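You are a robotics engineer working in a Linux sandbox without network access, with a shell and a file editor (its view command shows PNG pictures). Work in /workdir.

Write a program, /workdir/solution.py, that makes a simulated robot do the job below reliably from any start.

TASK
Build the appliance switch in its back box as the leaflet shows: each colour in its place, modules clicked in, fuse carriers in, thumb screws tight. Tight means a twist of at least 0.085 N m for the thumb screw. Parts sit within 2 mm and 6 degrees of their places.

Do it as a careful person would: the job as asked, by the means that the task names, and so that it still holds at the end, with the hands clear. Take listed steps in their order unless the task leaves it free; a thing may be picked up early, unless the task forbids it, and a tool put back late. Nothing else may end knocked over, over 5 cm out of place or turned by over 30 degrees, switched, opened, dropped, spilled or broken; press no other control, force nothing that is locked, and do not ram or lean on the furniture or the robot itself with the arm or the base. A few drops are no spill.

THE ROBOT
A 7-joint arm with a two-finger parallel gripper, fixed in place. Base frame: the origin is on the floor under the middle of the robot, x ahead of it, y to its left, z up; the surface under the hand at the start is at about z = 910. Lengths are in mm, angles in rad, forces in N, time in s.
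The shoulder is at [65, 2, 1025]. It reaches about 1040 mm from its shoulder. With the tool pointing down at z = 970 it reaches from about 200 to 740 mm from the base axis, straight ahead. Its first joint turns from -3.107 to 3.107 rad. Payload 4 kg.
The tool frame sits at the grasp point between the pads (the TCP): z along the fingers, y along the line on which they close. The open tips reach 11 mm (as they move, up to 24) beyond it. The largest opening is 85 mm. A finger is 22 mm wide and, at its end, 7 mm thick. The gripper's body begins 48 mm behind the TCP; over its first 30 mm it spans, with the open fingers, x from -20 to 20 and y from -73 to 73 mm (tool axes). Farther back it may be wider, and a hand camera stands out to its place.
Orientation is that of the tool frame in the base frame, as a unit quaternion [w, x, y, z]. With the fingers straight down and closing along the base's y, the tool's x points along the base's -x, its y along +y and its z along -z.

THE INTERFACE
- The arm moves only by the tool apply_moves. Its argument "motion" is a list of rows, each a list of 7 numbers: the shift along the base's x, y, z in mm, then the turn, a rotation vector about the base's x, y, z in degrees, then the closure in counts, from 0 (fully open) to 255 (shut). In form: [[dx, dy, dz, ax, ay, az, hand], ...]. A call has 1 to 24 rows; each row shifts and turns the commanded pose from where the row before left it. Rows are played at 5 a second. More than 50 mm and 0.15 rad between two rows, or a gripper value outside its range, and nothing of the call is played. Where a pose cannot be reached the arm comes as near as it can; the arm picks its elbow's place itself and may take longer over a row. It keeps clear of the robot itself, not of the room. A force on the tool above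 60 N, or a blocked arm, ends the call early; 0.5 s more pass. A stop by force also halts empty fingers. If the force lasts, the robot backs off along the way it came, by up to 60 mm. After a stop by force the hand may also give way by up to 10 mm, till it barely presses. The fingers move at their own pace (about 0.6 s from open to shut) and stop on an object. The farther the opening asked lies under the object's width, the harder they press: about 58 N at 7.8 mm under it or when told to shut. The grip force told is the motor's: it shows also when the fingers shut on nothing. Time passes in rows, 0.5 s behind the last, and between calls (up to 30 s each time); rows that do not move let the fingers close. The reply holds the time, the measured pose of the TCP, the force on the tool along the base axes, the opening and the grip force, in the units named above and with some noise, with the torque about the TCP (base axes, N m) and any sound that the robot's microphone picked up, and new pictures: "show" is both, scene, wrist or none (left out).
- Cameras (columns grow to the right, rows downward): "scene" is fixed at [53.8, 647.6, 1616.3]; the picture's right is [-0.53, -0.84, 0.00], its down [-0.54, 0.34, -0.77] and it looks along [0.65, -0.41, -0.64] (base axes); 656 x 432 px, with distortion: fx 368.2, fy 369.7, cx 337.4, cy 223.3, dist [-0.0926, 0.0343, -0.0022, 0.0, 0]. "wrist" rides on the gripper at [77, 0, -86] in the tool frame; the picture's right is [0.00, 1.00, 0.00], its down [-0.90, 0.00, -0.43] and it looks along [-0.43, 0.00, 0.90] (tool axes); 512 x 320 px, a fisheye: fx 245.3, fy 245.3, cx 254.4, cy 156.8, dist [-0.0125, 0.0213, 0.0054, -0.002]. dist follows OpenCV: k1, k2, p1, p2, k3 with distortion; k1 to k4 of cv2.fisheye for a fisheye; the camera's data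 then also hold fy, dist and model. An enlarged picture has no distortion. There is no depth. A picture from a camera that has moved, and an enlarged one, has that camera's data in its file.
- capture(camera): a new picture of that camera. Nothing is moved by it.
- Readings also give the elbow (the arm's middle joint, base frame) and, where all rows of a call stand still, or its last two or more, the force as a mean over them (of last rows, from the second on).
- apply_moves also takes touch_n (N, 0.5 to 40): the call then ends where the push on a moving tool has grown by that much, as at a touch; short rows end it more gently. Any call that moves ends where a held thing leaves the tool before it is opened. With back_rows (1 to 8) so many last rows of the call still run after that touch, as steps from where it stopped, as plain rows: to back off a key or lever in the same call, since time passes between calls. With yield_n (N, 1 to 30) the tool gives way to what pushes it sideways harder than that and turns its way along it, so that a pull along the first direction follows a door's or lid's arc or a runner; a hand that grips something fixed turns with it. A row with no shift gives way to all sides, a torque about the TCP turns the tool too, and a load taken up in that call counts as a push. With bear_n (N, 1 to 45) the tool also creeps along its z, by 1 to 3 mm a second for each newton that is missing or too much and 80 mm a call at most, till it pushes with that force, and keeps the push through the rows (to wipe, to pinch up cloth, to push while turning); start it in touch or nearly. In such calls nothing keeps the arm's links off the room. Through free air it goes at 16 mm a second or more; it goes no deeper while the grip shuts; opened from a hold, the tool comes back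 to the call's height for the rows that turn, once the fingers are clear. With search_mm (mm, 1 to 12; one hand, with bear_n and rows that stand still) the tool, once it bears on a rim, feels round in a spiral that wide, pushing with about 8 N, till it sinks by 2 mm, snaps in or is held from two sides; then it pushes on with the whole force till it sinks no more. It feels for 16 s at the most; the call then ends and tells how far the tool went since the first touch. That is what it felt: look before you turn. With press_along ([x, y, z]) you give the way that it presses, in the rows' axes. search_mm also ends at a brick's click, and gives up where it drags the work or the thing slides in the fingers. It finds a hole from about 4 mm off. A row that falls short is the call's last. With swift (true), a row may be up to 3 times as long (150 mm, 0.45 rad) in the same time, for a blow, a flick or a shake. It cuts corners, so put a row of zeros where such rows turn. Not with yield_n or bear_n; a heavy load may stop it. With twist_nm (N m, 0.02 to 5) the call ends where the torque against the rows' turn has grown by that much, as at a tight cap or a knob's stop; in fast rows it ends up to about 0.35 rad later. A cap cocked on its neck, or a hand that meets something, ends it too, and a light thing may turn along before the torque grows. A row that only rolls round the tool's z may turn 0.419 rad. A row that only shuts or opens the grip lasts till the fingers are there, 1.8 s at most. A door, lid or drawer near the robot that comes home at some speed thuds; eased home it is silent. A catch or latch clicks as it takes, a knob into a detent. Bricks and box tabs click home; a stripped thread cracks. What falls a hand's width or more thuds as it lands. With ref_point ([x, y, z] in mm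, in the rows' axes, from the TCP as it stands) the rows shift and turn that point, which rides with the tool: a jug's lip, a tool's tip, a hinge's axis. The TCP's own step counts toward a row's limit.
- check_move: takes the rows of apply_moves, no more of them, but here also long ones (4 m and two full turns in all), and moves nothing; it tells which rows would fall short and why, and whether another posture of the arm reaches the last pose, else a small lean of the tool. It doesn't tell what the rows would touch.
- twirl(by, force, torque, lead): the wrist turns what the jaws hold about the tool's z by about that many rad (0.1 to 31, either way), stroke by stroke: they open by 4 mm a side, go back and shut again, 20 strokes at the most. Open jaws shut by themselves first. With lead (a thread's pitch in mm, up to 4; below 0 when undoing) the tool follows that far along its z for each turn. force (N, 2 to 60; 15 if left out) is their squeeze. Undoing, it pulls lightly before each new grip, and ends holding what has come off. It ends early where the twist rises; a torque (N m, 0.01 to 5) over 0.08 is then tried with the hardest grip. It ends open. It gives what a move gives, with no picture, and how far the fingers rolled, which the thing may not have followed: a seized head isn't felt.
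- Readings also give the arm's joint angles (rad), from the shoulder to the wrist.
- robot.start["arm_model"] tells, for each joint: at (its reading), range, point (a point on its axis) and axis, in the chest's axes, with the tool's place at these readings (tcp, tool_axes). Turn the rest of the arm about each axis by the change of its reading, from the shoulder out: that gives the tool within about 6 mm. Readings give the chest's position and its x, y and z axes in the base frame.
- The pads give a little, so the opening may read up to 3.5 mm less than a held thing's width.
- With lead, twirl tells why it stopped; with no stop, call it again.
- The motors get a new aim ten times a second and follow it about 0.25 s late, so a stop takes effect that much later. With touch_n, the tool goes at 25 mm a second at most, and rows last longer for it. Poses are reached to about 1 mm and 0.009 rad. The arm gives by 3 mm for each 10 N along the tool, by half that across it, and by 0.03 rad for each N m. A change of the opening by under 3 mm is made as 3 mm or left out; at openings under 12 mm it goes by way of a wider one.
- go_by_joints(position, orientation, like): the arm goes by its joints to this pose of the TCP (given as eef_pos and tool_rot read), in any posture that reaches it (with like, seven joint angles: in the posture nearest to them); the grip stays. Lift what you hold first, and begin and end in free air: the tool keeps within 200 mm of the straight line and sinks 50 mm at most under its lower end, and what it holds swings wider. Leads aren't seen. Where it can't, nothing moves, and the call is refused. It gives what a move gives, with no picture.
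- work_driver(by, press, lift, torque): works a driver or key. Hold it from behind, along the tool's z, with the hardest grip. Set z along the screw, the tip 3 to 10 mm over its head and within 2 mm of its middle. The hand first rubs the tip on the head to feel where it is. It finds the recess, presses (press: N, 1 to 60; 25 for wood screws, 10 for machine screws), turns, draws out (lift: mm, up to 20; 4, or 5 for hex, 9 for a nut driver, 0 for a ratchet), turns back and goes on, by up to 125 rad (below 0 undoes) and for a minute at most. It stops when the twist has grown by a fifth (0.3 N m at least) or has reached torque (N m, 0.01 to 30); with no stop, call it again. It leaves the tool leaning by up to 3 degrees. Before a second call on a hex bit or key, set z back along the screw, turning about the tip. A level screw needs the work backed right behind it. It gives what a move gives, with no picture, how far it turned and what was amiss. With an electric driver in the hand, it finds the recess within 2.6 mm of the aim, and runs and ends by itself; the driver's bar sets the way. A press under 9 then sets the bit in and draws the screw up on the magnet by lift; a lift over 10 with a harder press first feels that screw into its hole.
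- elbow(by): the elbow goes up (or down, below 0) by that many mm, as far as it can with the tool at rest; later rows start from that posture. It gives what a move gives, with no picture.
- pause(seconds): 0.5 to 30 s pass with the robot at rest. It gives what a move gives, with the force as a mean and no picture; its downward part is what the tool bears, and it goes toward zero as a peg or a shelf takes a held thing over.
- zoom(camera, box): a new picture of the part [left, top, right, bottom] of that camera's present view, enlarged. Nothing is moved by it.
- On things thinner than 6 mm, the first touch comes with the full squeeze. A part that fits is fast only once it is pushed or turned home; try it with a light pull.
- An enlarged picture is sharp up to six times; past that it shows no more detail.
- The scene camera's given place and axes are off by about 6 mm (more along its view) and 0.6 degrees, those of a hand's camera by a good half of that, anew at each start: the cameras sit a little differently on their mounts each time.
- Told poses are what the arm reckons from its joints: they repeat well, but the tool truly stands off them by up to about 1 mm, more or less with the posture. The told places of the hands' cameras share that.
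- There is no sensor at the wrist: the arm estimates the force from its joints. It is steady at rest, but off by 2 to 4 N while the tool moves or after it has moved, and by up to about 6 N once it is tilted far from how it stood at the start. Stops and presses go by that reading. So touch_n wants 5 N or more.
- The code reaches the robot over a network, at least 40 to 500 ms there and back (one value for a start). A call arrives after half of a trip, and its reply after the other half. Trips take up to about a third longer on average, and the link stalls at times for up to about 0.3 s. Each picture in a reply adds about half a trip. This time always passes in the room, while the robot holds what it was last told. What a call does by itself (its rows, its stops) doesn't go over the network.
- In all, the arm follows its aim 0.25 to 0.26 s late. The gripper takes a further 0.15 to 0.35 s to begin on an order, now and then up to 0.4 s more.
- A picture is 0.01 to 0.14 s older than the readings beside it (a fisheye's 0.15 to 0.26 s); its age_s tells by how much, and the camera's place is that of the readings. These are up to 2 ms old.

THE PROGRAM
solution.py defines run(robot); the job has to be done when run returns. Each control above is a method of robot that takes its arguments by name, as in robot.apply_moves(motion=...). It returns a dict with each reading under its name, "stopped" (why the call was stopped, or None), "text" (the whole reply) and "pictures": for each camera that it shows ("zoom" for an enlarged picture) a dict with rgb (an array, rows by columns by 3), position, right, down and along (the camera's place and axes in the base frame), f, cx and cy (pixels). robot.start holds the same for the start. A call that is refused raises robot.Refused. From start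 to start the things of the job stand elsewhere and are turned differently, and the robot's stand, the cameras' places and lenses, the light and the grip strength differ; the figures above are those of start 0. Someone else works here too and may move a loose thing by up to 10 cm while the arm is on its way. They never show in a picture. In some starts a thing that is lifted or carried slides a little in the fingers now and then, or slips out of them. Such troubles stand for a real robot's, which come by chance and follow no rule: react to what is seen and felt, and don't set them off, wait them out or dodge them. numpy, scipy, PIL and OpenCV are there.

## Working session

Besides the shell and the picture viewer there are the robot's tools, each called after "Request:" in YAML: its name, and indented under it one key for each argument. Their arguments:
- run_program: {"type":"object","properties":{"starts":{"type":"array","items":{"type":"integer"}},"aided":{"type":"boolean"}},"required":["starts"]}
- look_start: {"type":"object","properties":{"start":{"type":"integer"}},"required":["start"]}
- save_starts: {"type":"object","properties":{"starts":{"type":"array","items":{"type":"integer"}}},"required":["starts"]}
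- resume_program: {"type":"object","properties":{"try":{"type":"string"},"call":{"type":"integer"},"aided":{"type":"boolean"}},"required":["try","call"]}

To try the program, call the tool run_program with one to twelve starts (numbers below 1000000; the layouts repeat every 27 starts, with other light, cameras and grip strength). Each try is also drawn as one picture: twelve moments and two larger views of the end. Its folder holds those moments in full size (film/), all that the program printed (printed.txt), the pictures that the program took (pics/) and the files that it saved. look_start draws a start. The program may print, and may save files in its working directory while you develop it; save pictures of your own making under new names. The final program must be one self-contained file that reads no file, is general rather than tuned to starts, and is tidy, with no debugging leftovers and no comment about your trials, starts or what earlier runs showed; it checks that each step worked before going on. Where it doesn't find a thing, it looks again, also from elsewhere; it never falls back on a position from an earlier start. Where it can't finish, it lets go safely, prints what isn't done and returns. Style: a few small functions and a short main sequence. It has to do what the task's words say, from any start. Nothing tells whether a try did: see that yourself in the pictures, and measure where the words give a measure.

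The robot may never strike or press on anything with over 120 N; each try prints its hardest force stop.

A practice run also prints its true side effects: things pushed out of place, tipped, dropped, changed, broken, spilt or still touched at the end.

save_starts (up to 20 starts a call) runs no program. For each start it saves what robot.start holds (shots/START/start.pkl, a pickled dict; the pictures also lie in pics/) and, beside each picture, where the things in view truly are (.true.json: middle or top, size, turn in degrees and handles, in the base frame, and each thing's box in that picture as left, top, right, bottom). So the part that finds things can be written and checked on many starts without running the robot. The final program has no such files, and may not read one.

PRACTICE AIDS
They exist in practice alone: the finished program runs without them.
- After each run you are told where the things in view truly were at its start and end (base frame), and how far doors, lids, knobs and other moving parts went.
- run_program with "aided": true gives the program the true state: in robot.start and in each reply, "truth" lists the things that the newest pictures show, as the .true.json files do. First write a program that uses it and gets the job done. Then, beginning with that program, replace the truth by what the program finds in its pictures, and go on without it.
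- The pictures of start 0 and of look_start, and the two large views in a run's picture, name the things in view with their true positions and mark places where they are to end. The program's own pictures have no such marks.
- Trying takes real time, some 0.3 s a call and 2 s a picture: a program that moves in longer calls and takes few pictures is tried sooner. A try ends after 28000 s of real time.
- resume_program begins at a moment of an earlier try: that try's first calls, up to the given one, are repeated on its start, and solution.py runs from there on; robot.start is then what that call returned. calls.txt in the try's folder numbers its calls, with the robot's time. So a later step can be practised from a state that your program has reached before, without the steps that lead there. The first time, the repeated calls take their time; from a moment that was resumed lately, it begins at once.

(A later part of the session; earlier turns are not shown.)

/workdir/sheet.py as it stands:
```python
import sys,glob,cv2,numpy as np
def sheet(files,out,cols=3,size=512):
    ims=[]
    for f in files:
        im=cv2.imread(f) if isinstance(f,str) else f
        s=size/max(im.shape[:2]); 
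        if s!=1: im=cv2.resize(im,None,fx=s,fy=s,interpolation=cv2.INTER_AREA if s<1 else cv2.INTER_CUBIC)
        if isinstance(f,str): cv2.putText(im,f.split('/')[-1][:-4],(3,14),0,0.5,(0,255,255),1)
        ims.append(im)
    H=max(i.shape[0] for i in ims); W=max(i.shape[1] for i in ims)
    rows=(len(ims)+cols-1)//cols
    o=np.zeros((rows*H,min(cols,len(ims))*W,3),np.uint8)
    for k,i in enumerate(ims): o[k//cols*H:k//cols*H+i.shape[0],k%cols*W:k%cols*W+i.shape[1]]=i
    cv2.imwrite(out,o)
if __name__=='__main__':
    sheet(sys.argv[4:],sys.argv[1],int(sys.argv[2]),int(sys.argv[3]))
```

Request:
run_program:
  starts: [1,3,5,7,8,10]
  aided: true

```text
start 1: the program ran to its end; ended at 29 s after 27 calls; force stops 0; side effects: none; picture: runs/006_start1/film.png
truly, at the start (base frame, mm): grid frame middle [547.0, -57.0, 914.0], turned 24.0 degrees; grid frame middle [701.0, -36.0, 914.0], turned 176.0 degrees; fuse carrier middle [716.0, 416.0, 922.0], turned 138.0 degrees; fuse carrier middle [690.0, 30.0, 922.0], turned -150.0 degrees; fuse carrier middle [479.0, 241.0, 922.0], turned -145.0 degrees; fuse carrier middle [757.0, 244.0, 922.0], turned -50.0 degrees; face plate middle [543.0, -185.0, 936.0], turned -90.0 degrees; red switch module middle [686.0, 208.0, 923.0], turned 85.0 degrees; fuse module middle [591.0, 215.0, 923.0], turned -97.0 degrees; blue switch module middle [589.0, 382.0, 923.0], turned -78.0 degrees; fuse module middle [695.0, 136.0, 923.0], turned 149.0 degrees; green switch module middle [622.0, 286.0, 923.0], turned 176.0 degrees; fuse module middle [728.0, 358.0, 923.0], turned 52.0 degrees; yellow switch module middle [497.0, 491.0, 923.0], turned 91.0 degrees; fuse module middle [627.0, 458.0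, 923.0], turned 93.0 degrees; thumb screw middle [699.0, -257.0, 917.0], turned -141.0 degrees
truly, at the end (base frame, mm): grid frame middle [547.0, -57.0, 914.0], turned 24.0 degrees; grid frame middle [701.0, -36.0, 914.0], turned 176.0 degrees; fuse carrier middle [690.0, 30.0, 922.0], turned -150.0 degrees; face plate middle [543.0, -185.0, 936.0], turned -90.0 degrees; blue switch module middle [589.0, 382.0, 923.0], turned -78.0 degrees; fuse module middle [695.0, 136.0, 923.0], turned 149.0 degrees; green switch module middle [622.0, 286.0, 923.0], turned 176.0 degrees; yellow switch module middle [497.0, 491.0, 923.0], turned 91.0 degrees; fuse module middle [627.0, 458.0, 923.0], turned 93.0 degrees; thumb screw middle [699.0, -257.0, 917.0], turned -141.0 degrees; thumb screw middle [456.0, 29.0, 917.0], turned -80.0 degrees; top right new kitchen units drawer middle [675.0, -4.0, 778.0], slid to 0.0 (shut 0.0, open 475.0); second right new kitchen units drawer middle [675.0, -4.0, 635.0], slid to 0.0 (shut 0.0, open 475.0)
truly, parts that move: top right new kitchen units drawer slides from 0 (shut) to 475 (open) mm: 0 at the start, 0 to 0 on the way, 0 at the end; second right new kitchen units drawer slides from 0 (shut) to 475 (open) mm: 0 at the start, 0 to 0 on the way, 0 at the end
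[ 2.087 -0.377  1.293  1.431  0.372  1.799  2.416] -37.9
go [30, 0, 1130] 0 dt 1.9 [-0.2  0.3  0.3] [-0.3  0.5  0.4] [ 0.11 -0.11 -0.11] [ 2.94 -0.81  1.9   0.7   0.83  1.95  2.62] -56.7 1798407039
go [30, 260, 1130] 0 dt 2.7 [-1.300e+00 -2.061e+02 -1.000e-01] [  -1.3 -206.1    0. ] [0.23 0.11 0.23] [ 3.06 -0.91  1.65  0.62  1.09  2.05  2.5 ] -74.1 1798407047
go [0, 0, 1030] 0 dt 2.0 [ 0.  -0.1 -0.6] [ 0.  -0.2 -0.7] [-0.23 -0.23 -0.11] [ 2.72 -0.94  1.61  1.21  0.97  1.75  2.31] -68.5 1798407053
go [0, 0, 1030] 60 dt 2.7 [-1.9  0.2 -0.3] [-1.9  0.2 -0.2] [ 0.06 -0.1  -7.95] [ 2.78 -1.19  1.18  1.21  1.32  2.05  3.06] -99.3 1798407059
go [30, -240, 1130] 0 dt 2.4 [ 0.  -0.1 -0.6] [ 0.2  0.4 -1. ] [-0.11 -0.23 -0.11] [ 2.52 -0.91  1.62  0.66  1.1   2.05  3.  ] -75.2 1798407064
go [-35, -285, 1020] 0 dt 2.0 [-0.2 -0.2  0.6] [ 0.3 -0.1  0.8] [ 0.   -0.11 -0.23] [ 2.13 -1.    1.5   1.27  1.03  1.79  2.8 ] -75.0 1798407070
go [-35, -285, 1020] 70 dt 1.9 [-0.8  1.7 -0.5] [-0.8  1.5 -0.3] [  0.1    0.07 -47.4 ] [ 2.2  -1.21  1.16  1.28  1.31  2.05  3.06] -100.2 1798407075
go [-35, -285, 1020] -70 dt 3.5 [0.3 0.6 0.2] [ 0.1  0.6 -0.1] [-0.28  0.2   0.2 ] [ 2.14 -0.92  1.65  1.27  0.93  1.7   1.64] -65.1 1798407082

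start 3: the program ran to its end; ended at 26 s after 27 calls; force stops 0; side effects: none; picture: runs/006_start3/film.png
truly, at the start (base frame, mm): grid frame middle [381.0, -683.0, 914.0], turned -80.0 degrees; grid frame middle [240.0, -394.0, 914.0], turned -22.0 degrees; fuse carrier middle [403.0, -420.0, 922.0], turned -23.0 degrees; fuse carrier middle [603.0, -272.0, 922.0], turned -7.0 degrees; fuse carrier middle [470.0, -131.0, 922.0], turned -22.0 degrees; fuse carrier middle [521.0, -115.0, 922.0], turned -137.0 degrees; face plate middle [147.0, -479.0, 936.0], turned -135.0 degrees; red switch module middle [539.0, -317.0, 923.0], turned -160.0 degrees; fuse module middle [605.0, -99.0, 923.0], turned -127.0 degrees; blue switch module middle [477.0, -446.0, 923.0], turned 69.0 degrees; fuse module middle [654.0, -152.0, 923.0], turned 136.0 degrees; green switch module middle [498.0, -32.0, 923.0], turned -34.0 degrees; fuse module middle [759.0, -170.0, 923.0], turned -103.0 degrees; yellow switch module middle [407.0, -162.0, 923.0], turned 178.0 degrees; fuse module middle [583.0, 10.0, 923.0], turned 63.0 degrees; thumb screw middle [333.0, -450.0, 917.0], turned 103.0 degrees
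truly, at the end (base frame, mm): grid frame middle [381.0, -683.0, 914.0], turned -80.0 degrees; grid frame middle [240.0, -394.0, 914.0], turned -22.0 degrees; fuse carrier middle [403.0, -420.0, 922.0], turned -23.0 degrees; fuse carrier middle [603.0, -272.0, 922.0], turned -7.0 degrees; fuse carrier middle [470.0, -131.0, 922.0], turned -22.0 degrees; fuse carrier middle [521.0, -115.0, 922.0], turned -137.0 degrees; face plate middle [147.0, -479.0, 936.0], turned -135.0 degrees; red switch module middle [539.0, -317.0, 923.0], turned -160.0 degrees; fuse module middle [605.0, -99.0, 923.0], turned -127.0 degrees; blue switch module middle [477.0, -446.0, 923.0], turned 69.0 degrees; fuse module middle [654.0, -152.0, 923.0], turned 136.0 degrees; green switch module middle [498.0, -32.0, 923.0], turned -34.0 degrees; fuse module middle [759.0, -170.0, 923.0], turned -103.0 degrees; yellow switch module middle [407.0, -162.0, 923.0], turned 178.0 degrees; fuse module middle [583.0, 10.0, 923.0], turned 63.0 degrees; thumb screw middle [333.0, -450.0, 917.0], turned 103.0 degrees
[-2.248 -0.548 -1.19   1.511 -0.525  1.817 -2.166] 55.9
go [30, 0, 1130] 0 dt 1.8 [-6.  61.7  4.6] [-6.  61.7  4.5] [-0.36  0.03 11.03] [-3.06 -0.65 -1.49  1.25 -0.68  1.86 -2.38] 60.8 1798407017
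go [30, 260, 1130] 0 dt 2.8 [-14.8  -9.2  -1. ] [-15.1  -9.5  -0.8] [ 0.19 -0.45  0.95] [-2.99 -0.84 -1.54  0.85 -1.01  2.04 -3.06] 74.6 1798407025
go [0, 0, 1030] 0 dt 2.7 [35.3 28.8 18.7] [36.2 29.2 19.3] [-0.24 -0.27 -0.03] [-3.06 -0.8  -1.49  1.43 -0.81  1.72 -2.49] 65.2 1798407031
go [0, 0, 1030] 60 dt 1.6 [33.4 26.2 17.6] [33.4 26.1 17.5] [ -0.53  -0.55 -51.98] [-3.06 -0.77 -1.52  1.44 -0.78  1.69 -2.36] 62.7 1798407036
go [30, -240, 1130] 0 dt 1.5 [181.5 216.6 -81.5] [181.6 216.7 -81.6] [-0.75 -0.31  8.02] [-3.06 -0.77 -1.52  1.44 -0.78  1.69 -2.36] 62.5 1798407040
go [-35, -285, 1020] 0 dt 1.7 [257.7 201.2  28.8] [257.6 201.6  28.3] [-1.11 -0.28  8.17] [-3.06 -0.72 -1.6   1.44 -0.72  1.63 -2.4 ] 57.4 1798407047
go [-35, -285, 1020] 70 dt 1.3 [255.5 198.9  28.3] [255.6 199.   28.5] [ -0.78  -0.91 -60.74] [-3.06 -0.74 -1.57  1.44 -0.74  1.65 -2.36] 59.3 1798407051
go [-35, -285, 1020] -70 dt 1.4 [254.2 197.8  29.3] [254.3 197.8  29. ] [-1.57  0.62 78.74] [-3.06 -0.74 -1.56  1.45 -0.74  1.64 -2.36] 59.1 1798407056

start 5: the program ran to its end; ended at 40 s after 27 calls; force stops 0; side effects: none; picture: runs/006_start5/film.png
truly, at the start (base frame, mm): grid frame middle [629.0, -133.0, 914.0], turned -10.0 degrees; grid frame middle [802.0, -222.0, 914.0], turned 173.0 degrees; fuse carrier middle [749.0, 139.0, 922.0], turned -45.0 degrees; fuse carrier middle [470.0, 300.0, 922.0], turned 106.0 degrees; fuse carrier middle [483.0, 342.0, 922.0], turned 51.0 degrees; fuse carrier middle [550.0, 133.0, 922.0], turned -25.0 degrees; face plate middle [543.0, -285.0, 936.0], turned -90.0 degrees; red switch module middle [456.0, -123.0, 923.0], turned 8.0 degrees; fuse module middle [716.0, -26.0, 923.0], turned 43.0 degrees; blue switch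 module middle [657.0, 130.0, 923.0], turned 12.0 degrees; fuse module middle [565.0, 349.0, 923.0], turned -122.0 degrees; green switch module middle [727.0, 290.0, 923.0], turned 88.0 degrees; fuse module middle [818.0, 319.0, 923.0], turned 138.0 degrees; yellow switch module middle [635.0, 328.0, 923.0], turned -27.0 degrees; fuse module middle [638.0, 210.0, 923.0], turned 112.0 degrees; thumb screw middle [731.0, -90.0, 917.0], turned 21.0 degrees
truly, at the end (base frame, mm): grid frame middle [629.0, -133.0, 914.0], turned -10.0 degrees; grid frame middle [802.0, -222.0, 914.0], turned 173.0 degrees; fuse carrier middle [749.0, 139.0, 922.0], turned -45.0 degrees; fuse carrier middle [470.0, 300.0, 922.0], turned 106.0 degrees; fuse carrier middle [483.0, 342.0, 922.0], turned 51.0 degrees; fuse carrier middle [550.0, 133.0, 922.0], turned -25.0 degrees; face plate middle [543.0, -285.0, 936.0], turned -90.0 degrees; red switch module middle [456.0, -123.0, 923.0], turned 8.0 degrees; fuse module middle [716.0, -26.0, 923.0], turned 43.0 degrees; blue switch module middle [657.0, 130.0, 923.0], turned 12.0 degrees; fuse module middle [565.0, 349.0, 923.0], turned -122.0 degrees; green switch module middle [727.0, 290.0, 923.0], turned 88.0 degrees; fuse module middle [818.0, 319.0, 923.0], turned 138.0 degrees; yellow switch module middle [635.0, 328.0, 923.0], turned -27.0 degrees; fuse module middle [638.0, 210.0, 923.0], turned 112.0 degrees; thumb screw middle [731.0, -90.0, 917.0], turned 21.0 degrees
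[-1.820e-01  7.000e-03  1.120e-01  1.536e+00 -2.000e-03  1.599e+00
 -2.848e+00] -1.2
go [30, 0, 1130] 0 dt 2.7 [ 0.1 -0.6  0.7] [ 0.  -0.6  0.4] [0.11 0.   0.  ] [ 0.1   0.61  0.26  0.74 -0.15  1.81 -3.06] 8.2 1798407038
go [30, 260, 1130] 0 dt 3.3 [ -1.6 -97.8  -1.5] [ -1.6 -98.2  -1.1] [-0.11 -0.11  0.11] [ 0.63  0.85  1.41  0.62 -0.99  2.05 -3.06] 67.2 1798407048
go [0, 0, 1030] 0 dt 2.8 [-0.4 -1.2  0.1] [ 0.  -0.4  0.1] [ 0.23 -0.11  0.11] [ 0.63  0.85  1.48  1.25 -0.86  1.72 -2.51] 61.6 1798407054
go [0, 0, 1030] 60 dt 3.7 [-0.4  1.3 -1.2] [-0.3  1.2 -0.8] [0.2  0.11 0.  ] [ 0.59  0.74  1.25  1.24 -0.7   1.61 -1.57] 48.2 1798407061
go [30, -240, 1130] 0 dt 3.9 [0.7 0.4 0.2] [0.6 0.4 0. ] [-0.34  0.23  0.11] [-0.3   0.86  0.74  0.29 -0.61  2.06 -2.62] 32.8 1798407069
go [-35, -285, 1020] 0 dt 3.0 [-0.6  0.1  0.1] [-0.3  0.3  0. ] [0.23 0.   0.11] [-0.17  0.7   0.79  1.07 -0.48  1.54 -2.3 ] 30.1 1798407076
go [-35, -285, 1020] 70 dt 3.1 [0.4 0.1 0.3] [0.3 0.  0.4] [ 0.36 -0.31 -0.36] [-0.29  0.65  0.51  1.07 -0.31  1.49 -1.19] 18.2 1798407083
go [-35, -285, 1020] -70 dt 5.6 [-0.8 -0.2 -0.5] [-0.8 -0.2 -0.4] [ 0.09 -0.07  4.24] [-0.02  1.15  1.91  1.08 -1.33  2.05 -3.06] 96.0 1798407093

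start 7: the program ran to its end; ended at 33 s after 27 calls; force stops 0; side effects: none; picture: runs/006_start7/film.png
truly, at the start (base frame, mm): grid frame middle [439.0, 76.0, 914.0], turned 12.0 degrees; grid frame middle [612.0, -38.0, 914.0], turned 87.0 degrees; fuse carrier middle [385.0, 406.0, 922.0], turned 152.0 degrees; fuse carrier middle [409.0, 549.0, 922.0], turned -59.0 degrees; fuse carrier middle [274.0, 287.0, 922.0], turned 45.0 degrees; fuse carrier middle [465.0, 446.0, 922.0], turned -50.0 degrees; face plate middle [343.0, -35.0, 936.0], turned -90.0 degrees; red switch module middle [286.0, 611.0, 923.0], turned -9.0 degrees; fuse module middle [523.0, 175.0, 923.0], turned 83.0 degrees; blue switch module middle [320.0, 380.0, 923.0], turned -109.0 degrees; fuse module middle [404.0, 610.0, 923.0], turned -155.0 degrees; green switch module middle [325.0, 489.0, 923.0], turned -116.0 degrees; fuse module middle [528.0, 466.0, 923.0], turned -43.0 degrees; yellow switch module middle [508.0, 251.0, 923.0], turned 130.0 degrees; fuse module middle [536.0, 539.0, 923.0], turned 115.0 degrees; thumb screw middle [630.0, 50.0, 917.0], turned -84.0 degrees
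truly, at the end (base frame, mm): grid frame middle [439.0, 76.0, 914.0], turned 12.0 degrees; grid frame middle [612.0, -38.0, 914.0], turned 87.0 degrees; fuse carrier middle [385.0, 406.0, 922.0], turned 152.0 degrees; fuse carrier middle [409.0, 549.0, 922.0], turned -59.0 degrees; fuse carrier middle [274.0, 287.0, 922.0], turned 45.0 degrees; fuse carrier middle [465.0, 446.0, 922.0], turned -50.0 degrees; face plate middle [343.0, -35.0, 936.0], turned -90.0 degrees; red switch module middle [286.0, 611.0, 923.0], turned -9.0 degrees; fuse module middle [523.0, 175.0, 923.0], turned 83.0 degrees; blue switch module middle [320.0, 380.0, 923.0], turned -109.0 degrees; fuse module middle [404.0, 610.0, 923.0], turned -155.0 degrees; green switch module middle [325.0, 489.0, 923.0], turned -116.0 degrees; fuse module middle [528.0, 466.0, 923.0], turned -43.0 degrees; yellow switch module middle [508.0, 251.0, 923.0], turned 130.0 degrees; fuse module middle [536.0, 539.0, 923.0], turned 115.0 degrees; thumb screw middle [630.0, 50.0, 917.0], turned -84.0 degrees
[ 0.281  0.175  0.646  1.377 -0.105  1.623 -2.791] 8.2
go [30, 0, 1130] 0 dt 3.4 [ 0.7 -0.7 -0.3] [ 0.6 -0.7 -0.2] [ 0.   -0.11 -0.11] [ 1.44  0.69  1.74  1.29 -0.73  1.89 -3.06] 63.9 1798407021
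go [30, 260, 1130] 0 dt 2.3 [  -1.  -213.7   -0.6] [  -0.9 -213.7   -0.5] [ 0.   -0.11  0.46] [ 1.4   0.85  1.89  1.19 -0.93  2.05 -3.06] 80.8 1798407028
go [0, 0, 1030] 0 dt 1.9 [ 0.3  0.5 -0.9] [ 0.6  0.5 -0.7] [ 0.   -0.11 -0.11] [ 1.55  0.9   1.88  1.65 -0.86  1.76 -2.86] 74.5 1798407034
go [0, 0, 1030] 60 dt 2.5 [-0.3 -0.3  0. ] [-0.2 -0.4  0. ] [-0.02  0.26 -0.25] [ 1.59  0.7   1.66  1.65 -0.69  1.57 -2.  ] 55.5 1798407040
go [30, -240, 1130] 0 dt 3.2 [0.1 1.2 0.3] [0.1 1.1 0.3] [-0.11 -0.11  0.11] [ 1.14  0.58  1.93  1.53 -0.56  1.79 -2.42] 57.4 1798407046
go [-35, -285, 1020] 0 dt 2.4 [ 0.6 -1.2 -0.5] [ 0.6 -1.1 -0.5] [-0.11 -0.11  0.11] [ 1.2   0.59  2.01  1.99 -0.53  1.44 -2.18] 51.2 1798407053
go [-35, -285, 1020] 70 dt 2.7 [ 0.  -0.5  0.4] [-0.2 -0.5  0.3] [ 0.06  0.32 -0.11] [ 1.48  0.25  1.92  1.99 -0.24  1.25 -1.4 ] 21.9 1798407059
go [-35, -285, 1020] -70 dt 4.5 [-0.4  0.2  0.7] [-0.4  0.3  0.7] [ 0.13  0.19 -0.05] [ 0.95  0.92  2.2   1.99 -0.71  1.76 -3.03] 81.0 1798407068

start 8: the program ran to its end; ended at 29 s after 27 calls; force stops 0; side effects: none; picture: runs/006_start8/film.png
truly, at the start (base frame, mm): grid frame middle [541.0, -165.0, 914.0], turned -22.0 degrees; grid frame middle [713.0, -136.0, 914.0], turned -8.0 degrees; fuse carrier middle [753.0, -55.0, 922.0], turned 9.0 degrees; fuse carrier middle [505.0, 309.0, 922.0], turned -2.0 degrees; fuse carrier middle [682.0, 191.0, 922.0], turned -72.0 degrees; fuse carrier middle [605.0, 154.0, 922.0], turned 101.0 degrees; face plate middle [543.0, -285.0, 936.0], turned -90.0 degrees; red switch module middle [740.0, 30.0, 923.0], turned 106.0 degrees; fuse module middle [770.0, 284.0, 923.0], turned 163.0 degrees; blue switch module middle [562.0, 216.0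, 923.0], turned 48.0 degrees; fuse module middle [622.0, 316.0, 923.0], turned 154.0 degrees; green switch module middle [636.0, 246.0, 923.0], turned 164.0 degrees; fuse module middle [479.0, 381.0, 923.0], turned -122.0 degrees; yellow switch module middle [478.0, 206.0, 923.0], turned 40.0 degrees; fuse module middle [557.0, 362.0, 923.0], turned 101.0 degrees; thumb screw middle [660.0, -132.0, 922.0], turned 74.0 degrees
truly, at the end (base frame, mm): grid frame middle [541.0, -165.0, 914.0], turned -22.0 degrees; grid frame middle [713.0, -136.0, 914.0], turned -8.0 degrees; fuse carrier middle [753.0, -55.0, 922.0], turned 9.0 degrees; fuse carrier middle [505.0, 309.0, 922.0], turned -2.0 degrees; fuse carrier middle [682.0, 191.0, 922.0], turned -72.0 degrees; fuse carrier middle [605.0, 154.0, 922.0], turned 101.0 degrees; face plate middle [543.0, -285.0, 936.0], turned -90.0 degrees; fuse module middle [770.0, 284.0, 923.0], turned 163.0 degrees; blue switch module middle [562.0, 216.0, 923.0], turned 48.0 degrees; fuse module middle [622.0, 316.0, 923.0], turned 154.0 degrees; green switch module middle [636.0, 246.0, 923.0], turned 164.0 degrees; fuse module middle [479.0, 381.0, 923.0], turned -122.0 degrees; yellow switch module middle [478.0, 206.0, 923.0], turned 40.0 degrees; fuse module middle [557.0, 362.0, 923.0], turned 101.0 degrees; thumb screw middle [660.0, -132.0, 922.0], turned 74.0 degrees; thumb screw middle [718.0, -291.0, 917.0], turned 7.0 degrees
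[ 0.398  0.035 -0.197  1.429  0.007  1.677  2.548] -2.0
go [30, 0, 1130] 0 dt 2.7 [-0.1  1.3  1.8] [-0.1  1.2  1.8] [0. 0. 0.] [-0.1   0.63 -0.27  0.72  0.16  1.81  3.06] -14.0 1798407021
go [30, 260, 1130] 0 dt 2.8 [-1.3 -1.1 -1.5] [-1.3 -1.1 -1.6] [ 0.11 -0.23  0.  ] [ 0.44  0.89 -0.02  0.18  0.02  2.06  2.7 ] -10.8 1798407028
go [0, 0, 1030] 0 dt 2.9 [ 1.4  0.1 -0.9] [ 1.4  0.3 -0.5] [-0.11  0.11  0.  ] [-0.12  0.54 -0.21  1.2   0.11  1.42  3.06] -8.9 1798407034
go [0, 0, 1030] 60 dt 3.3 [-0.9  1.5 -0.4] [-0.9  1.5 -0.5] [  0.12  -0.2  -17.44] [-0.51  1.19 -1.96  1.2   1.32  2.05  3.06] -99.0 1798407041
go [30, -240, 1130] 0 dt 1.2 [-22.8 161.9 -67.5] [-22.8 162.  -67.4] [-0.23 -0.12 28.35] [-0.62  1.1  -1.89  1.05  1.28  2.05  3.06] -94.6 1798407045
go [-35, -285, 1020] 0 dt 2.5 [ 1.   0.3 -0.1] [ 1.   0.2 -0.2] [ 0.11 -0.23  0.23] [-1.    1.09 -1.67  1.02  1.19  1.89  3.04] -83.2 1798407052
go [-35, -285, 1020] 70 dt 1.9 [-0.7  1.6 -0.6] [-0.6  1.7 -0.7] [  0.32  -0.66 -64.73] [-0.97  1.22 -1.94  1.05  1.42  2.05  3.06] -100.6 1798407057
go [-35, -285, 1020] -70 dt 2.7 [-0.3 -1.4  0.2] [-0.3 -1.  -0.1] [0.   0.   0.36] [-1.01  0.99 -1.46  1.02  1.02  1.78  1.89] -70.1 1798407062

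start 10: the program ran to its end; ended at 27 s after 27 calls; force stops 0; side effects: none; picture: runs/006_start10/film.png
truly, at the start (base frame, mm): grid frame middle [764.0, 341.0, 914.0], turned 140.0 degrees; grid frame middle [550.0, 283.0, 914.0], turned 36.0 degrees; fuse carrier middle [161.0, 650.0, 922.0], turned -126.0 degrees; fuse carrier middle [286.0, 580.0, 922.0], turned -91.0 degrees; fuse carrier middle [119.0, 481.0, 922.0], turned -125.0 degrees; fuse carrier middle [254.0, 469.0, 922.0], turned 67.0 degrees; face plate middle [550.0, 76.0, 936.0], turned -45.0 degrees; red switch module middle [260.0, 366.0, 923.0], turned -61.0 degrees; fuse module middle [256.0, 262.0, 923.0], turned -127.0 degrees; blue switch module middle [319.0, 189.0, 923.0], turned 170.0 degrees; fuse module middle [69.0, 535.0, 923.0], turned 10.0 degrees; green switch module middle [224.0, 518.0, 923.0], turned 147.0 degrees; fuse module middle [203.0, 614.0, 923.0], turned -170.0 degrees; yellow switch module middle [253.0, 676.0, 923.0], turned -49.0 degrees; fuse module middle [432.0, 474.0, 923.0], turned 127.0 degrees; thumb screw middle [562.0, 236.0, 917.0], turned -82.0 degrees
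truly, at the end (base frame, mm): grid frame middle [764.0, 341.0, 914.0], turned 140.0 degrees; grid frame middle [550.0, 283.0, 914.0], turned 36.0 degrees; fuse carrier middle [161.0, 650.0, 922.0], turned -126.0 degrees; fuse carrier middle [286.0, 580.0, 922.0], turned -91.0 degrees; fuse carrier middle [119.0, 481.0, 922.0], turned -125.0 degrees; fuse carrier middle [254.0, 469.0, 922.0], turned 67.0 degrees; face plate middle [550.0, 76.0, 936.0], turned -45.0 degrees; red switch module middle [260.0, 366.0, 923.0], turned -61.0 degrees; fuse module middle [69.0, 535.0, 923.0], turned 10.0 degrees; green switch module middle [224.0, 518.0, 923.0], turned 147.0 degrees; fuse module middle [203.0, 614.0, 923.0], turned -170.0 degrees; yellow switch module middle [253.0, 676.0, 923.0], turned -49.0 degrees; thumb screw middle [562.0, 236.0, 917.0], turned -82.0 degrees; thumb screw middle [452.0, 392.0, 917.0], turned 12.0 degrees; top right new kitchen units drawer middle [515.0, 298.0, 778.0], slid to 0.0 (shut 0.0, open 475.0); second right new kitchen units drawer middle [515.0, 298.0, 635.0], slid to 0.0 (shut 0.0, open 475.0)
truly, parts that move: top right new kitchen units drawer slides from 0 (shut) to 475 (open) mm: 0 at the start, 0 to 0 on the way, 0 at the end; second right new kitchen units drawer slides from 0 (shut) to 475 (open) mm: 0 at the start, 0 to 0 on the way, 0 at the end
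[ 0.543  0.068 -0.182  1.227  0.014  1.847  2.421] -2.6
go [30, 0, 1130] 0 dt 1.8 [-0.   0.4  1.1] [0.2 0.1 0.3] [-0.04  0.11  0.03] [ 0.58  0.39 -0.32  1.12  0.12  1.65  3.06] -10.8 1798407019
go [30, 260, 1130] 0 dt 2.8 [ 1.  -1.   0.1] [ 1.  -1.   0.2] [ 0.09 -0.21 -0.08] [ 1.11  0.58 -0.39  0.84  0.21  1.76  2.52] -17.2 1798407026
go [0, 0, 1030] 0 dt 2.7 [-1.4  1.6  0.3] [-1.3  1.5  0.2] [-0.04  0.11  0.13] [ 0.53  0.35 -0.34  1.51  0.12  1.31  3.05] -9.4 1798407033
go [0, 0, 1030] 60 dt 2.5 [ 0.3 -0.5 -0.4] [-0.3  0.1 -0.3] [ 0.16  0.02 -4.77] [ 0.13  1.18 -2.06  1.5   1.17  2.05  3.06] -100.3 1798407039
go [30, -240, 1130] 0 dt 2.2 [-1.5  0.2 -1.1] [-1.7  0.5 -0.8] [ 0.09 -0.21 -0.33] [-0.13  0.91 -1.67  0.84  1.1   2.05  3.06] -80.4 1798407044
go [-35, -285, 1020] 0 dt 1.6 [ 1.7 -1.2  0.7] [ 1.7 -0.8  0.9] [-0.18  0.42  0.18] [-0.45  1.05 -1.73  1.29  1.09  1.85  2.99] -81.1 1798407050
go [-35, -285, 1020] 70 dt 2.0 [ 0.1 -0.8 -0.2] [ 0.1 -0.8 -0.3] [ -0.19  -0.3  -59.21] [-0.4   1.21 -1.99  1.31  1.3   2.05  3.06] -99.8 1798407054
go [-35, -285, 1020] -70 dt 2.9 [0.5 0.6 0. ] [0.4 0.5 0.1] [0.14 0.09 0.04] [-0.47  0.92 -1.51  1.3   0.92  1.69  1.86] -66.6 1798407060
```

```bash
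cd /workdir; for d in $(ls -d runs/*|tail -6); do echo $d; cut -c1-200 $d/printed.txt; done
```

```text
runs/006_start1
[ 2.087 -0.377  1.293  1.431  0.372  1.799  2.416] -37.9
go [30, 0, 1130] 0 dt 1.9 [-0.2  0.3  0.3] [-0.3  0.5  0.4] [ 0.11 -0.11 -0.11] [ 2.94 -0.81  1.9   0.7   0.83  1.95  2.62] -56.7 1798407039
go [30, 260, 1130] 0 dt 2.7 [-1.300e+00 -2.061e+02 -1.000e-01] [  -1.3 -206.1    0. ] [0.23 0.11 0.23] [ 3.06 -0.91  1.65  0.62  1.09  2.05  2.5 ] -74.1 1798407047
go [0, 0, 1030] 0 dt 2.0 [ 0.  -0.1 -0.6] [ 0.  -0.2 -0.7] [-0.23 -0.23 -0.11] [ 2.72 -0.94  1.61  1.21  0.97  1.75  2.31] -68.5 1798407053
go [0, 0, 1030] 60 dt 2.7 [-1.9  0.2 -0.3] [-1.9  0.2 -0.2] [ 0.06 -0.1  -7.95] [ 2.78 -1.19  1.18  1.21  1.32  2.05  3.06] -99.3 1798407059
go [30, -240, 1130] 0 dt 2.4 [ 0.  -0.1 -0.6] [ 0.2  0.4 -1. ] [-0.11 -0.23 -0.11] [ 2.52 -0.91  1.62  0.66  1.1   2.05  3.  ] -75.2 1798407064
go [-35, -285, 1020] 0 dt 2.0 [-0.2 -0.2  0.6] [ 0.3 -0.1  0.8] [ 0.   -0.11 -0.23] [ 2.13 -1.    1.5   1.27  1.03  1.79  2.8 ] -75.0 1798407070
go [-35, -285, 1020] 70 dt 1.9 [-0.8  1.7 -0.5] [-0.8  1.5 -0.3] [  0.1    0.07 -47.4 ] [ 2.2  -1.21  1.16  1.28  1.31  2.05  3.06] -100.2 1798407075
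go [-35, -285, 1020] -70 dt 3.5 [0.3 0.6 0.2] [ 0.1  0.6 -0.1] [-0.28  0.2   0.2 ] [ 2.14 -0.92  1.65  1.27  0.93  1.7   1.64] -65.1 1798407082
runs/006_start10
[ 0.543  0.068 -0.182  1.227  0.014  1.847  2.421] -2.6
go [30, 0, 1130] 0 dt 1.8 [-0.   0.4  1.1] [0.2 0.1 0.3] [-0.04  0.11  0.03] [ 0.58  0.39 -0.32  1.12  0.12  1.65  3.06] -10.8 1798407019
go [30, 260, 1130] 0 dt 2.8 [ 1.  -1.   0.1] [ 1.  -1.   0.2] [ 0.09 -0.21 -0.08] [ 1.11  0.58 -0.39  0.84  0.21  1.76  2.52] -17.2 1798407026
go [0, 0, 1030] 0 dt 2.7 [-1.4  1.6  0.3] [-1.3  1.5  0.2] [-0.04  0.11  0.13] [ 0.53  0.35 -0.34  1.51  0.12  1.31  3.05] -9.4 1798407033
go [0, 0, 1030] 60 dt 2.5 [ 0.3 -0.5 -0.4] [-0.3  0.1 -0.3] [ 0.16  0.02 -4.77] [ 0.13  1.18 -2.06  1.5   1.17  2.05  3.06] -100.3 1798407039
go [30, -240, 1130] 0 dt 2.2 [-1.5  0.2 -1.1] [-1.7  0.5 -0.8] [ 0.09 -0.21 -0.33] [-0.13  0.91 -1.67  0.84  1.1   2.05  3.06] -80.4 1798407044
go [-35, -285, 1020] 0 dt 1.6 [ 1.7 -1.2  0.7] [ 1.7 -0.8  0.9] [-0.18  0.42  0.18] [-0.45  1.05 -1.73  1.29  1.09  1.85  2.99] -81.1 1798407050
go [-35, -285, 1020] 70 dt 2.0 [ 0.1 -0.8 -0.2] [ 0.1 -0.8 -0.3] [ -0.19  -0.3  -59.21] [-0.4   1.21 -1.99  1.31  1.3   2.05  3.06] -99.8 1798407054
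go [-35, -285, 1020] -70 dt 2.9 [0.5 0.6 0. ] [0.4 0.5 0.1] [0.14 0.09 0.04] [-0.47  0.92 -1.51  1.3   0.92  1.69  1.86] -66.6 1798407060
runs/006_start3
[-2.248 -0.548 -1.19   1.511 -0.525  1.817 -2.166] 55.9
go [30, 0, 1130] 0 dt 1.8 [-6.  61.7  4.6] [-6.  61.7  4.5] [-0.36  0.03 11.03] [-3.06 -0.65 -1.49  1.25 -0.68  1.86 -2.38] 60.8 1798407017
go [30, 260, 1130] 0 dt 2.8 [-14.8  -9.2  -1. ] [-15.1  -9.5  -0.8] [ 0.19 -0.45  0.95] [-2.99 -0.84 -1.54  0.85 -1.01  2.04 -3.06] 74.6 1798407025
go [0, 0, 1030] 0 dt 2.7 [35.3 28.8 18.7] [36.2 29.2 19.3] [-0.24 -0.27 -0.03] [-3.06 -0.8  -1.49  1.43 -0.81  1.72 -2.49] 65.2 1798407031
go [0, 0, 1030] 60 dt 1.6 [33.4 26.2 17.6] [33.4 26.1 17.5] [ -0.53  -0.55 -51.98] [-3.06 -0.77 -1.52  1.44 -0.78  1.69 -2.36] 62.7 1798407036
go [30, -240, 1130] 0 dt 1.5 [181.5 216.6 -81.5] [181.6 216.7 -81.6] [-0.75 -0.31  8.02] [-3.06 -0.77 -1.52  1.44 -0.78  1.69 -2.36] 62.5 1798407040
go [-35, -285, 1020] 0 dt 1.7 [257.7 201.2  28.8] [257.6 201.6  28.3] [-1.11 -0.28  8.17] [-3.06 -0.72 -1.6   1.44 -0.72  1.63 -2.4 ] 57.4 1798407047
go [-35, -285, 1020] 70 dt 1.3 [255.5 198.9  28.3] [255.6 199.   28.5] [ -0.78  -0.91 -60.74] [-3.06 -0.74 -1.57  1.44 -0.74  1.65 -2.36] 59.3 1798407051
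go [-35, -285, 1020] -70 dt 1.4 [254.2 197.8  29.3] [254.3 197.8  29. ] [-1.57  0.62 78.74] [-3.06 -0.74 -1.56  1.45 -0.74  1.64 -2.36] 59.1 1798407056
runs/006_start5
[-1.820e-01  7.000e-03  1.120e-01  1.536e+00 -2.000e-03  1.599e+00
 -2.848e+00] -1.2
go [30, 0, 1130] 0 dt 2.7 [ 0.1 -0.6  0.7] [ 0.  -0.6  0.4] [0.11 0.   0.  ] [ 0.1   0.61  0.26  0.74 -0.15  1.81 -3.06] 8.2 1798407038
go [30, 260, 1130] 0 dt 3.3 [ -1.6 -97.8  -1.5] [ -1.6 -98.2  -1.1] [-0.11 -0.11  0.11] [ 0.63  0.85  1.41  0.62 -0.99  2.05 -3.06] 67.2 1798407048
go [0, 0, 1030] 0 dt 2.8 [-0.4 -1.2  0.1] [ 0.  -0.4  0.1] [ 0.23 -0.11  0.11] [ 0.63  0.85  1.48  1.25 -0.86  1.72 -2.51] 61.6 1798407054
go [0, 0, 1030] 60 dt 3.7 [-0.4  1.3 -1.2] [-0.3  1.2 -0.8] [0.2  0.11 0.  ] [ 0.59  0.74  1.25  1.24 -0.7   1.61 -1.57] 48.2 1798407061
go [30, -240, 1130] 0 dt 3.9 [0.7 0.4 0.2] [0.6 0.4 0. ] [-0.34  0.23  0.11] [-0.3   0.86  0.74  0.29 -0.61  2.06 -2.62] 32.8 1798407069
go [-35, -285, 1020] 0 dt 3.0 [-0.6  0.1  0.1] [-0.3  0.3  0. ] [0.23 0.   0.11] [-0.17  0.7   0.79  1.07 -0.48  1.54 -2.3 ] 30.1 1798407076
go [-35, -285, 1020] 70 dt 3.1 [0.4 0.1 0.3] [0.3 0.  0.4] [ 0.36 -0.31 -0.36] [-0.29  0.65  0.51  1.07 -0.31  1.49 -1.19] 18.2 1798407083
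go [-35, -285, 1020] -70 dt 5.6 [-0.8 -0.2 -0.5] [-0.8 -0.2 -0.4] [ 0.09 -0.07  4.24] [-0.02  1.15  1.91  1.08 -1.33  2.05 -3.06] 96.0 1798407093
runs/006_start7
[ 0.281  0.175  0.646  1.377 -0.105  1.623 -2.791] 8.2
go [30, 0, 1130] 0 dt 3.4 [ 0.7 -0.7 -0.3] [ 0.6 -0.7 -0.2] [ 0.   -0.11 -0.11] [ 1.44  0.69  1.74  1.29 -0.73  1.89 -3.06] 63.9 1798407021
go [30, 260, 1130] 0 dt 2.3 [  -1.  -213.7   -0.6] [  -0.9 -213.7   -0.5] [ 0.   -0.11  0.46] [ 1.4   0.85  1.89  1.19 -0.93  2.05 -3.06] 80.8 1798407028
go [0, 0, 1030] 0 dt 1.9 [ 0.3  0.5 -0.9] [ 0.6  0.5 -0.7] [ 0.   -0.11 -0.11] [ 1.55  0.9   1.88  1.65 -0.86  1.76 -2.86] 74.5 1798407034
go [0, 0, 1030] 60 dt 2.5 [-0.3 -0.3  0. ] [-0.2 -0.4  0. ] [-0.02  0.26 -0.25] [ 1.59  0.7   1.66  1.65 -0.69  1.57 -2.  ] 55.5 1798407040
go [30, -240, 1130] 0 dt 3.2 [0.1 1.2 0.3] [0.1 1.1 0.3] [-0.11 -0.11  0.11] [ 1.14  0.58  1.93  1.53 -0.56  1.79 -2.42] 57.4 1798407046
go [-35, -285, 1020] 0 dt 2.4 [ 0.6 -1.2 -0.5] [ 0.6 -1.1 -0.5] [-0.11 -0.11  0.11] [ 1.2   0.59  2.01  1.99 -0.53  1.44 -2.18] 51.2 1798407053
go [-35, -285, 1020] 70 dt 2.7 [ 0.  -0.5  0.4] [-0.2 -0.5  0.3] [ 0.06  0.32 -0.11] [ 1.48  0.25  1.92  1.99 -0.24  1.25 -1.4 ] 21.9 1798407059
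go [-35, -285, 1020] -70 dt 4.5 [-0.4  0.2  0.7] [-0.4  0.3  0.7] [ 0.13  0.19 -0.05] [ 0.95  0.92  2.2   1.99 -0.71  1.76 -3.03] 81.0 1798407068
runs/006_start8
[ 0.398  0.035 -0.197  1.429  0.007  1.677  2.548] -2.0
go [30, 0, 1130] 0 dt 2.7 [-0.1  1.3  1.8] [-0.1  1.2  1.8] [0. 0. 0.] [-0.1   0.63 -0.27  0.72  0.16  1.81  3.06] -14.0 1798407021
go [30, 260, 1130] 0 dt 2.8 [-1.3 -1.1 -1.5] [-1.3 -1.1 -1.6] [ 0.11 -0.23  0.  ] [ 0.44  0.89 -0.02  0.18  0.02  2.06  2.7 ] -10.8 1798407028
go [0, 0, 1030] 0 dt 2.9 [ 1.4  0.1 -0.9] [ 1.4  0.3 -0.5] [-0.11  0.11  0.  ] [-0.12  0.54 -0.21  1.2   0.11  1.42  3.06] -8.9 1798407034
go [0, 0, 1030] 60 dt 3.3 [-0.9  1.5 -0.4] [-0.9  1.5 -0.5] [  0.12  -0.2  -17.44] [-0.51  1.19 -1.96  1.2   1.32  2.05  3.06] -99.0 1798407041
go [30, -240, 1130] 0 dt 1.2 [-22.8 161.9 -67.5] [-22.8 162.  -67.4] [-0.23 -0.12 28.35] [-0.62  1.1  -1.89  1.05  1.28  2.05  3.06] -94.6 1798407045
go [-35, -285, 1020] 0 dt 2.5 [ 1.   0.3 -0.1] [ 1.   0.2 -0.2] [ 0.11 -0.23  0.23] [-1.    1.09 -1.67  1.02  1.19  1.89  3.04] -83.2 1798407052
go [-35, -285, 1020] 70 dt 1.9 [-0.7  1.6 -0.6] [-0.6  1.7 -0.7] [  0.32  -0.66 -64.73] [-0.97  1.22 -1.94  1.05  1.42  2.05  3.06] -100.6 1798407057
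go [-35, -285, 1020] -70 dt 2.7 [-0.3 -1.4  0.2] [-0.3 -1.  -0.1] [0.   0.   0.36] [-1.01  0.99 -1.46  1.02  1.02  1.78  1.89] -70.1 1798407062
```

```bash
cd /workdir
python3 - <<'EOF'
import pickle
from sheet import sheet
ims=[]
for s,names in ((8,('z0','z1')),(10,('z0','z1','z2')),(5,('z0','z2')),(7,('z2',))):
    L=pickle.load(open(f'runs/006_start{s}/log.pkl','rb'))
    ims+=[l['pic']['rgb'][:,:,::-1].copy() for l in L if l['name'] in names]
sheet(ims,'v/a.png',4,480)
EOF
```

```text
(no output)
```

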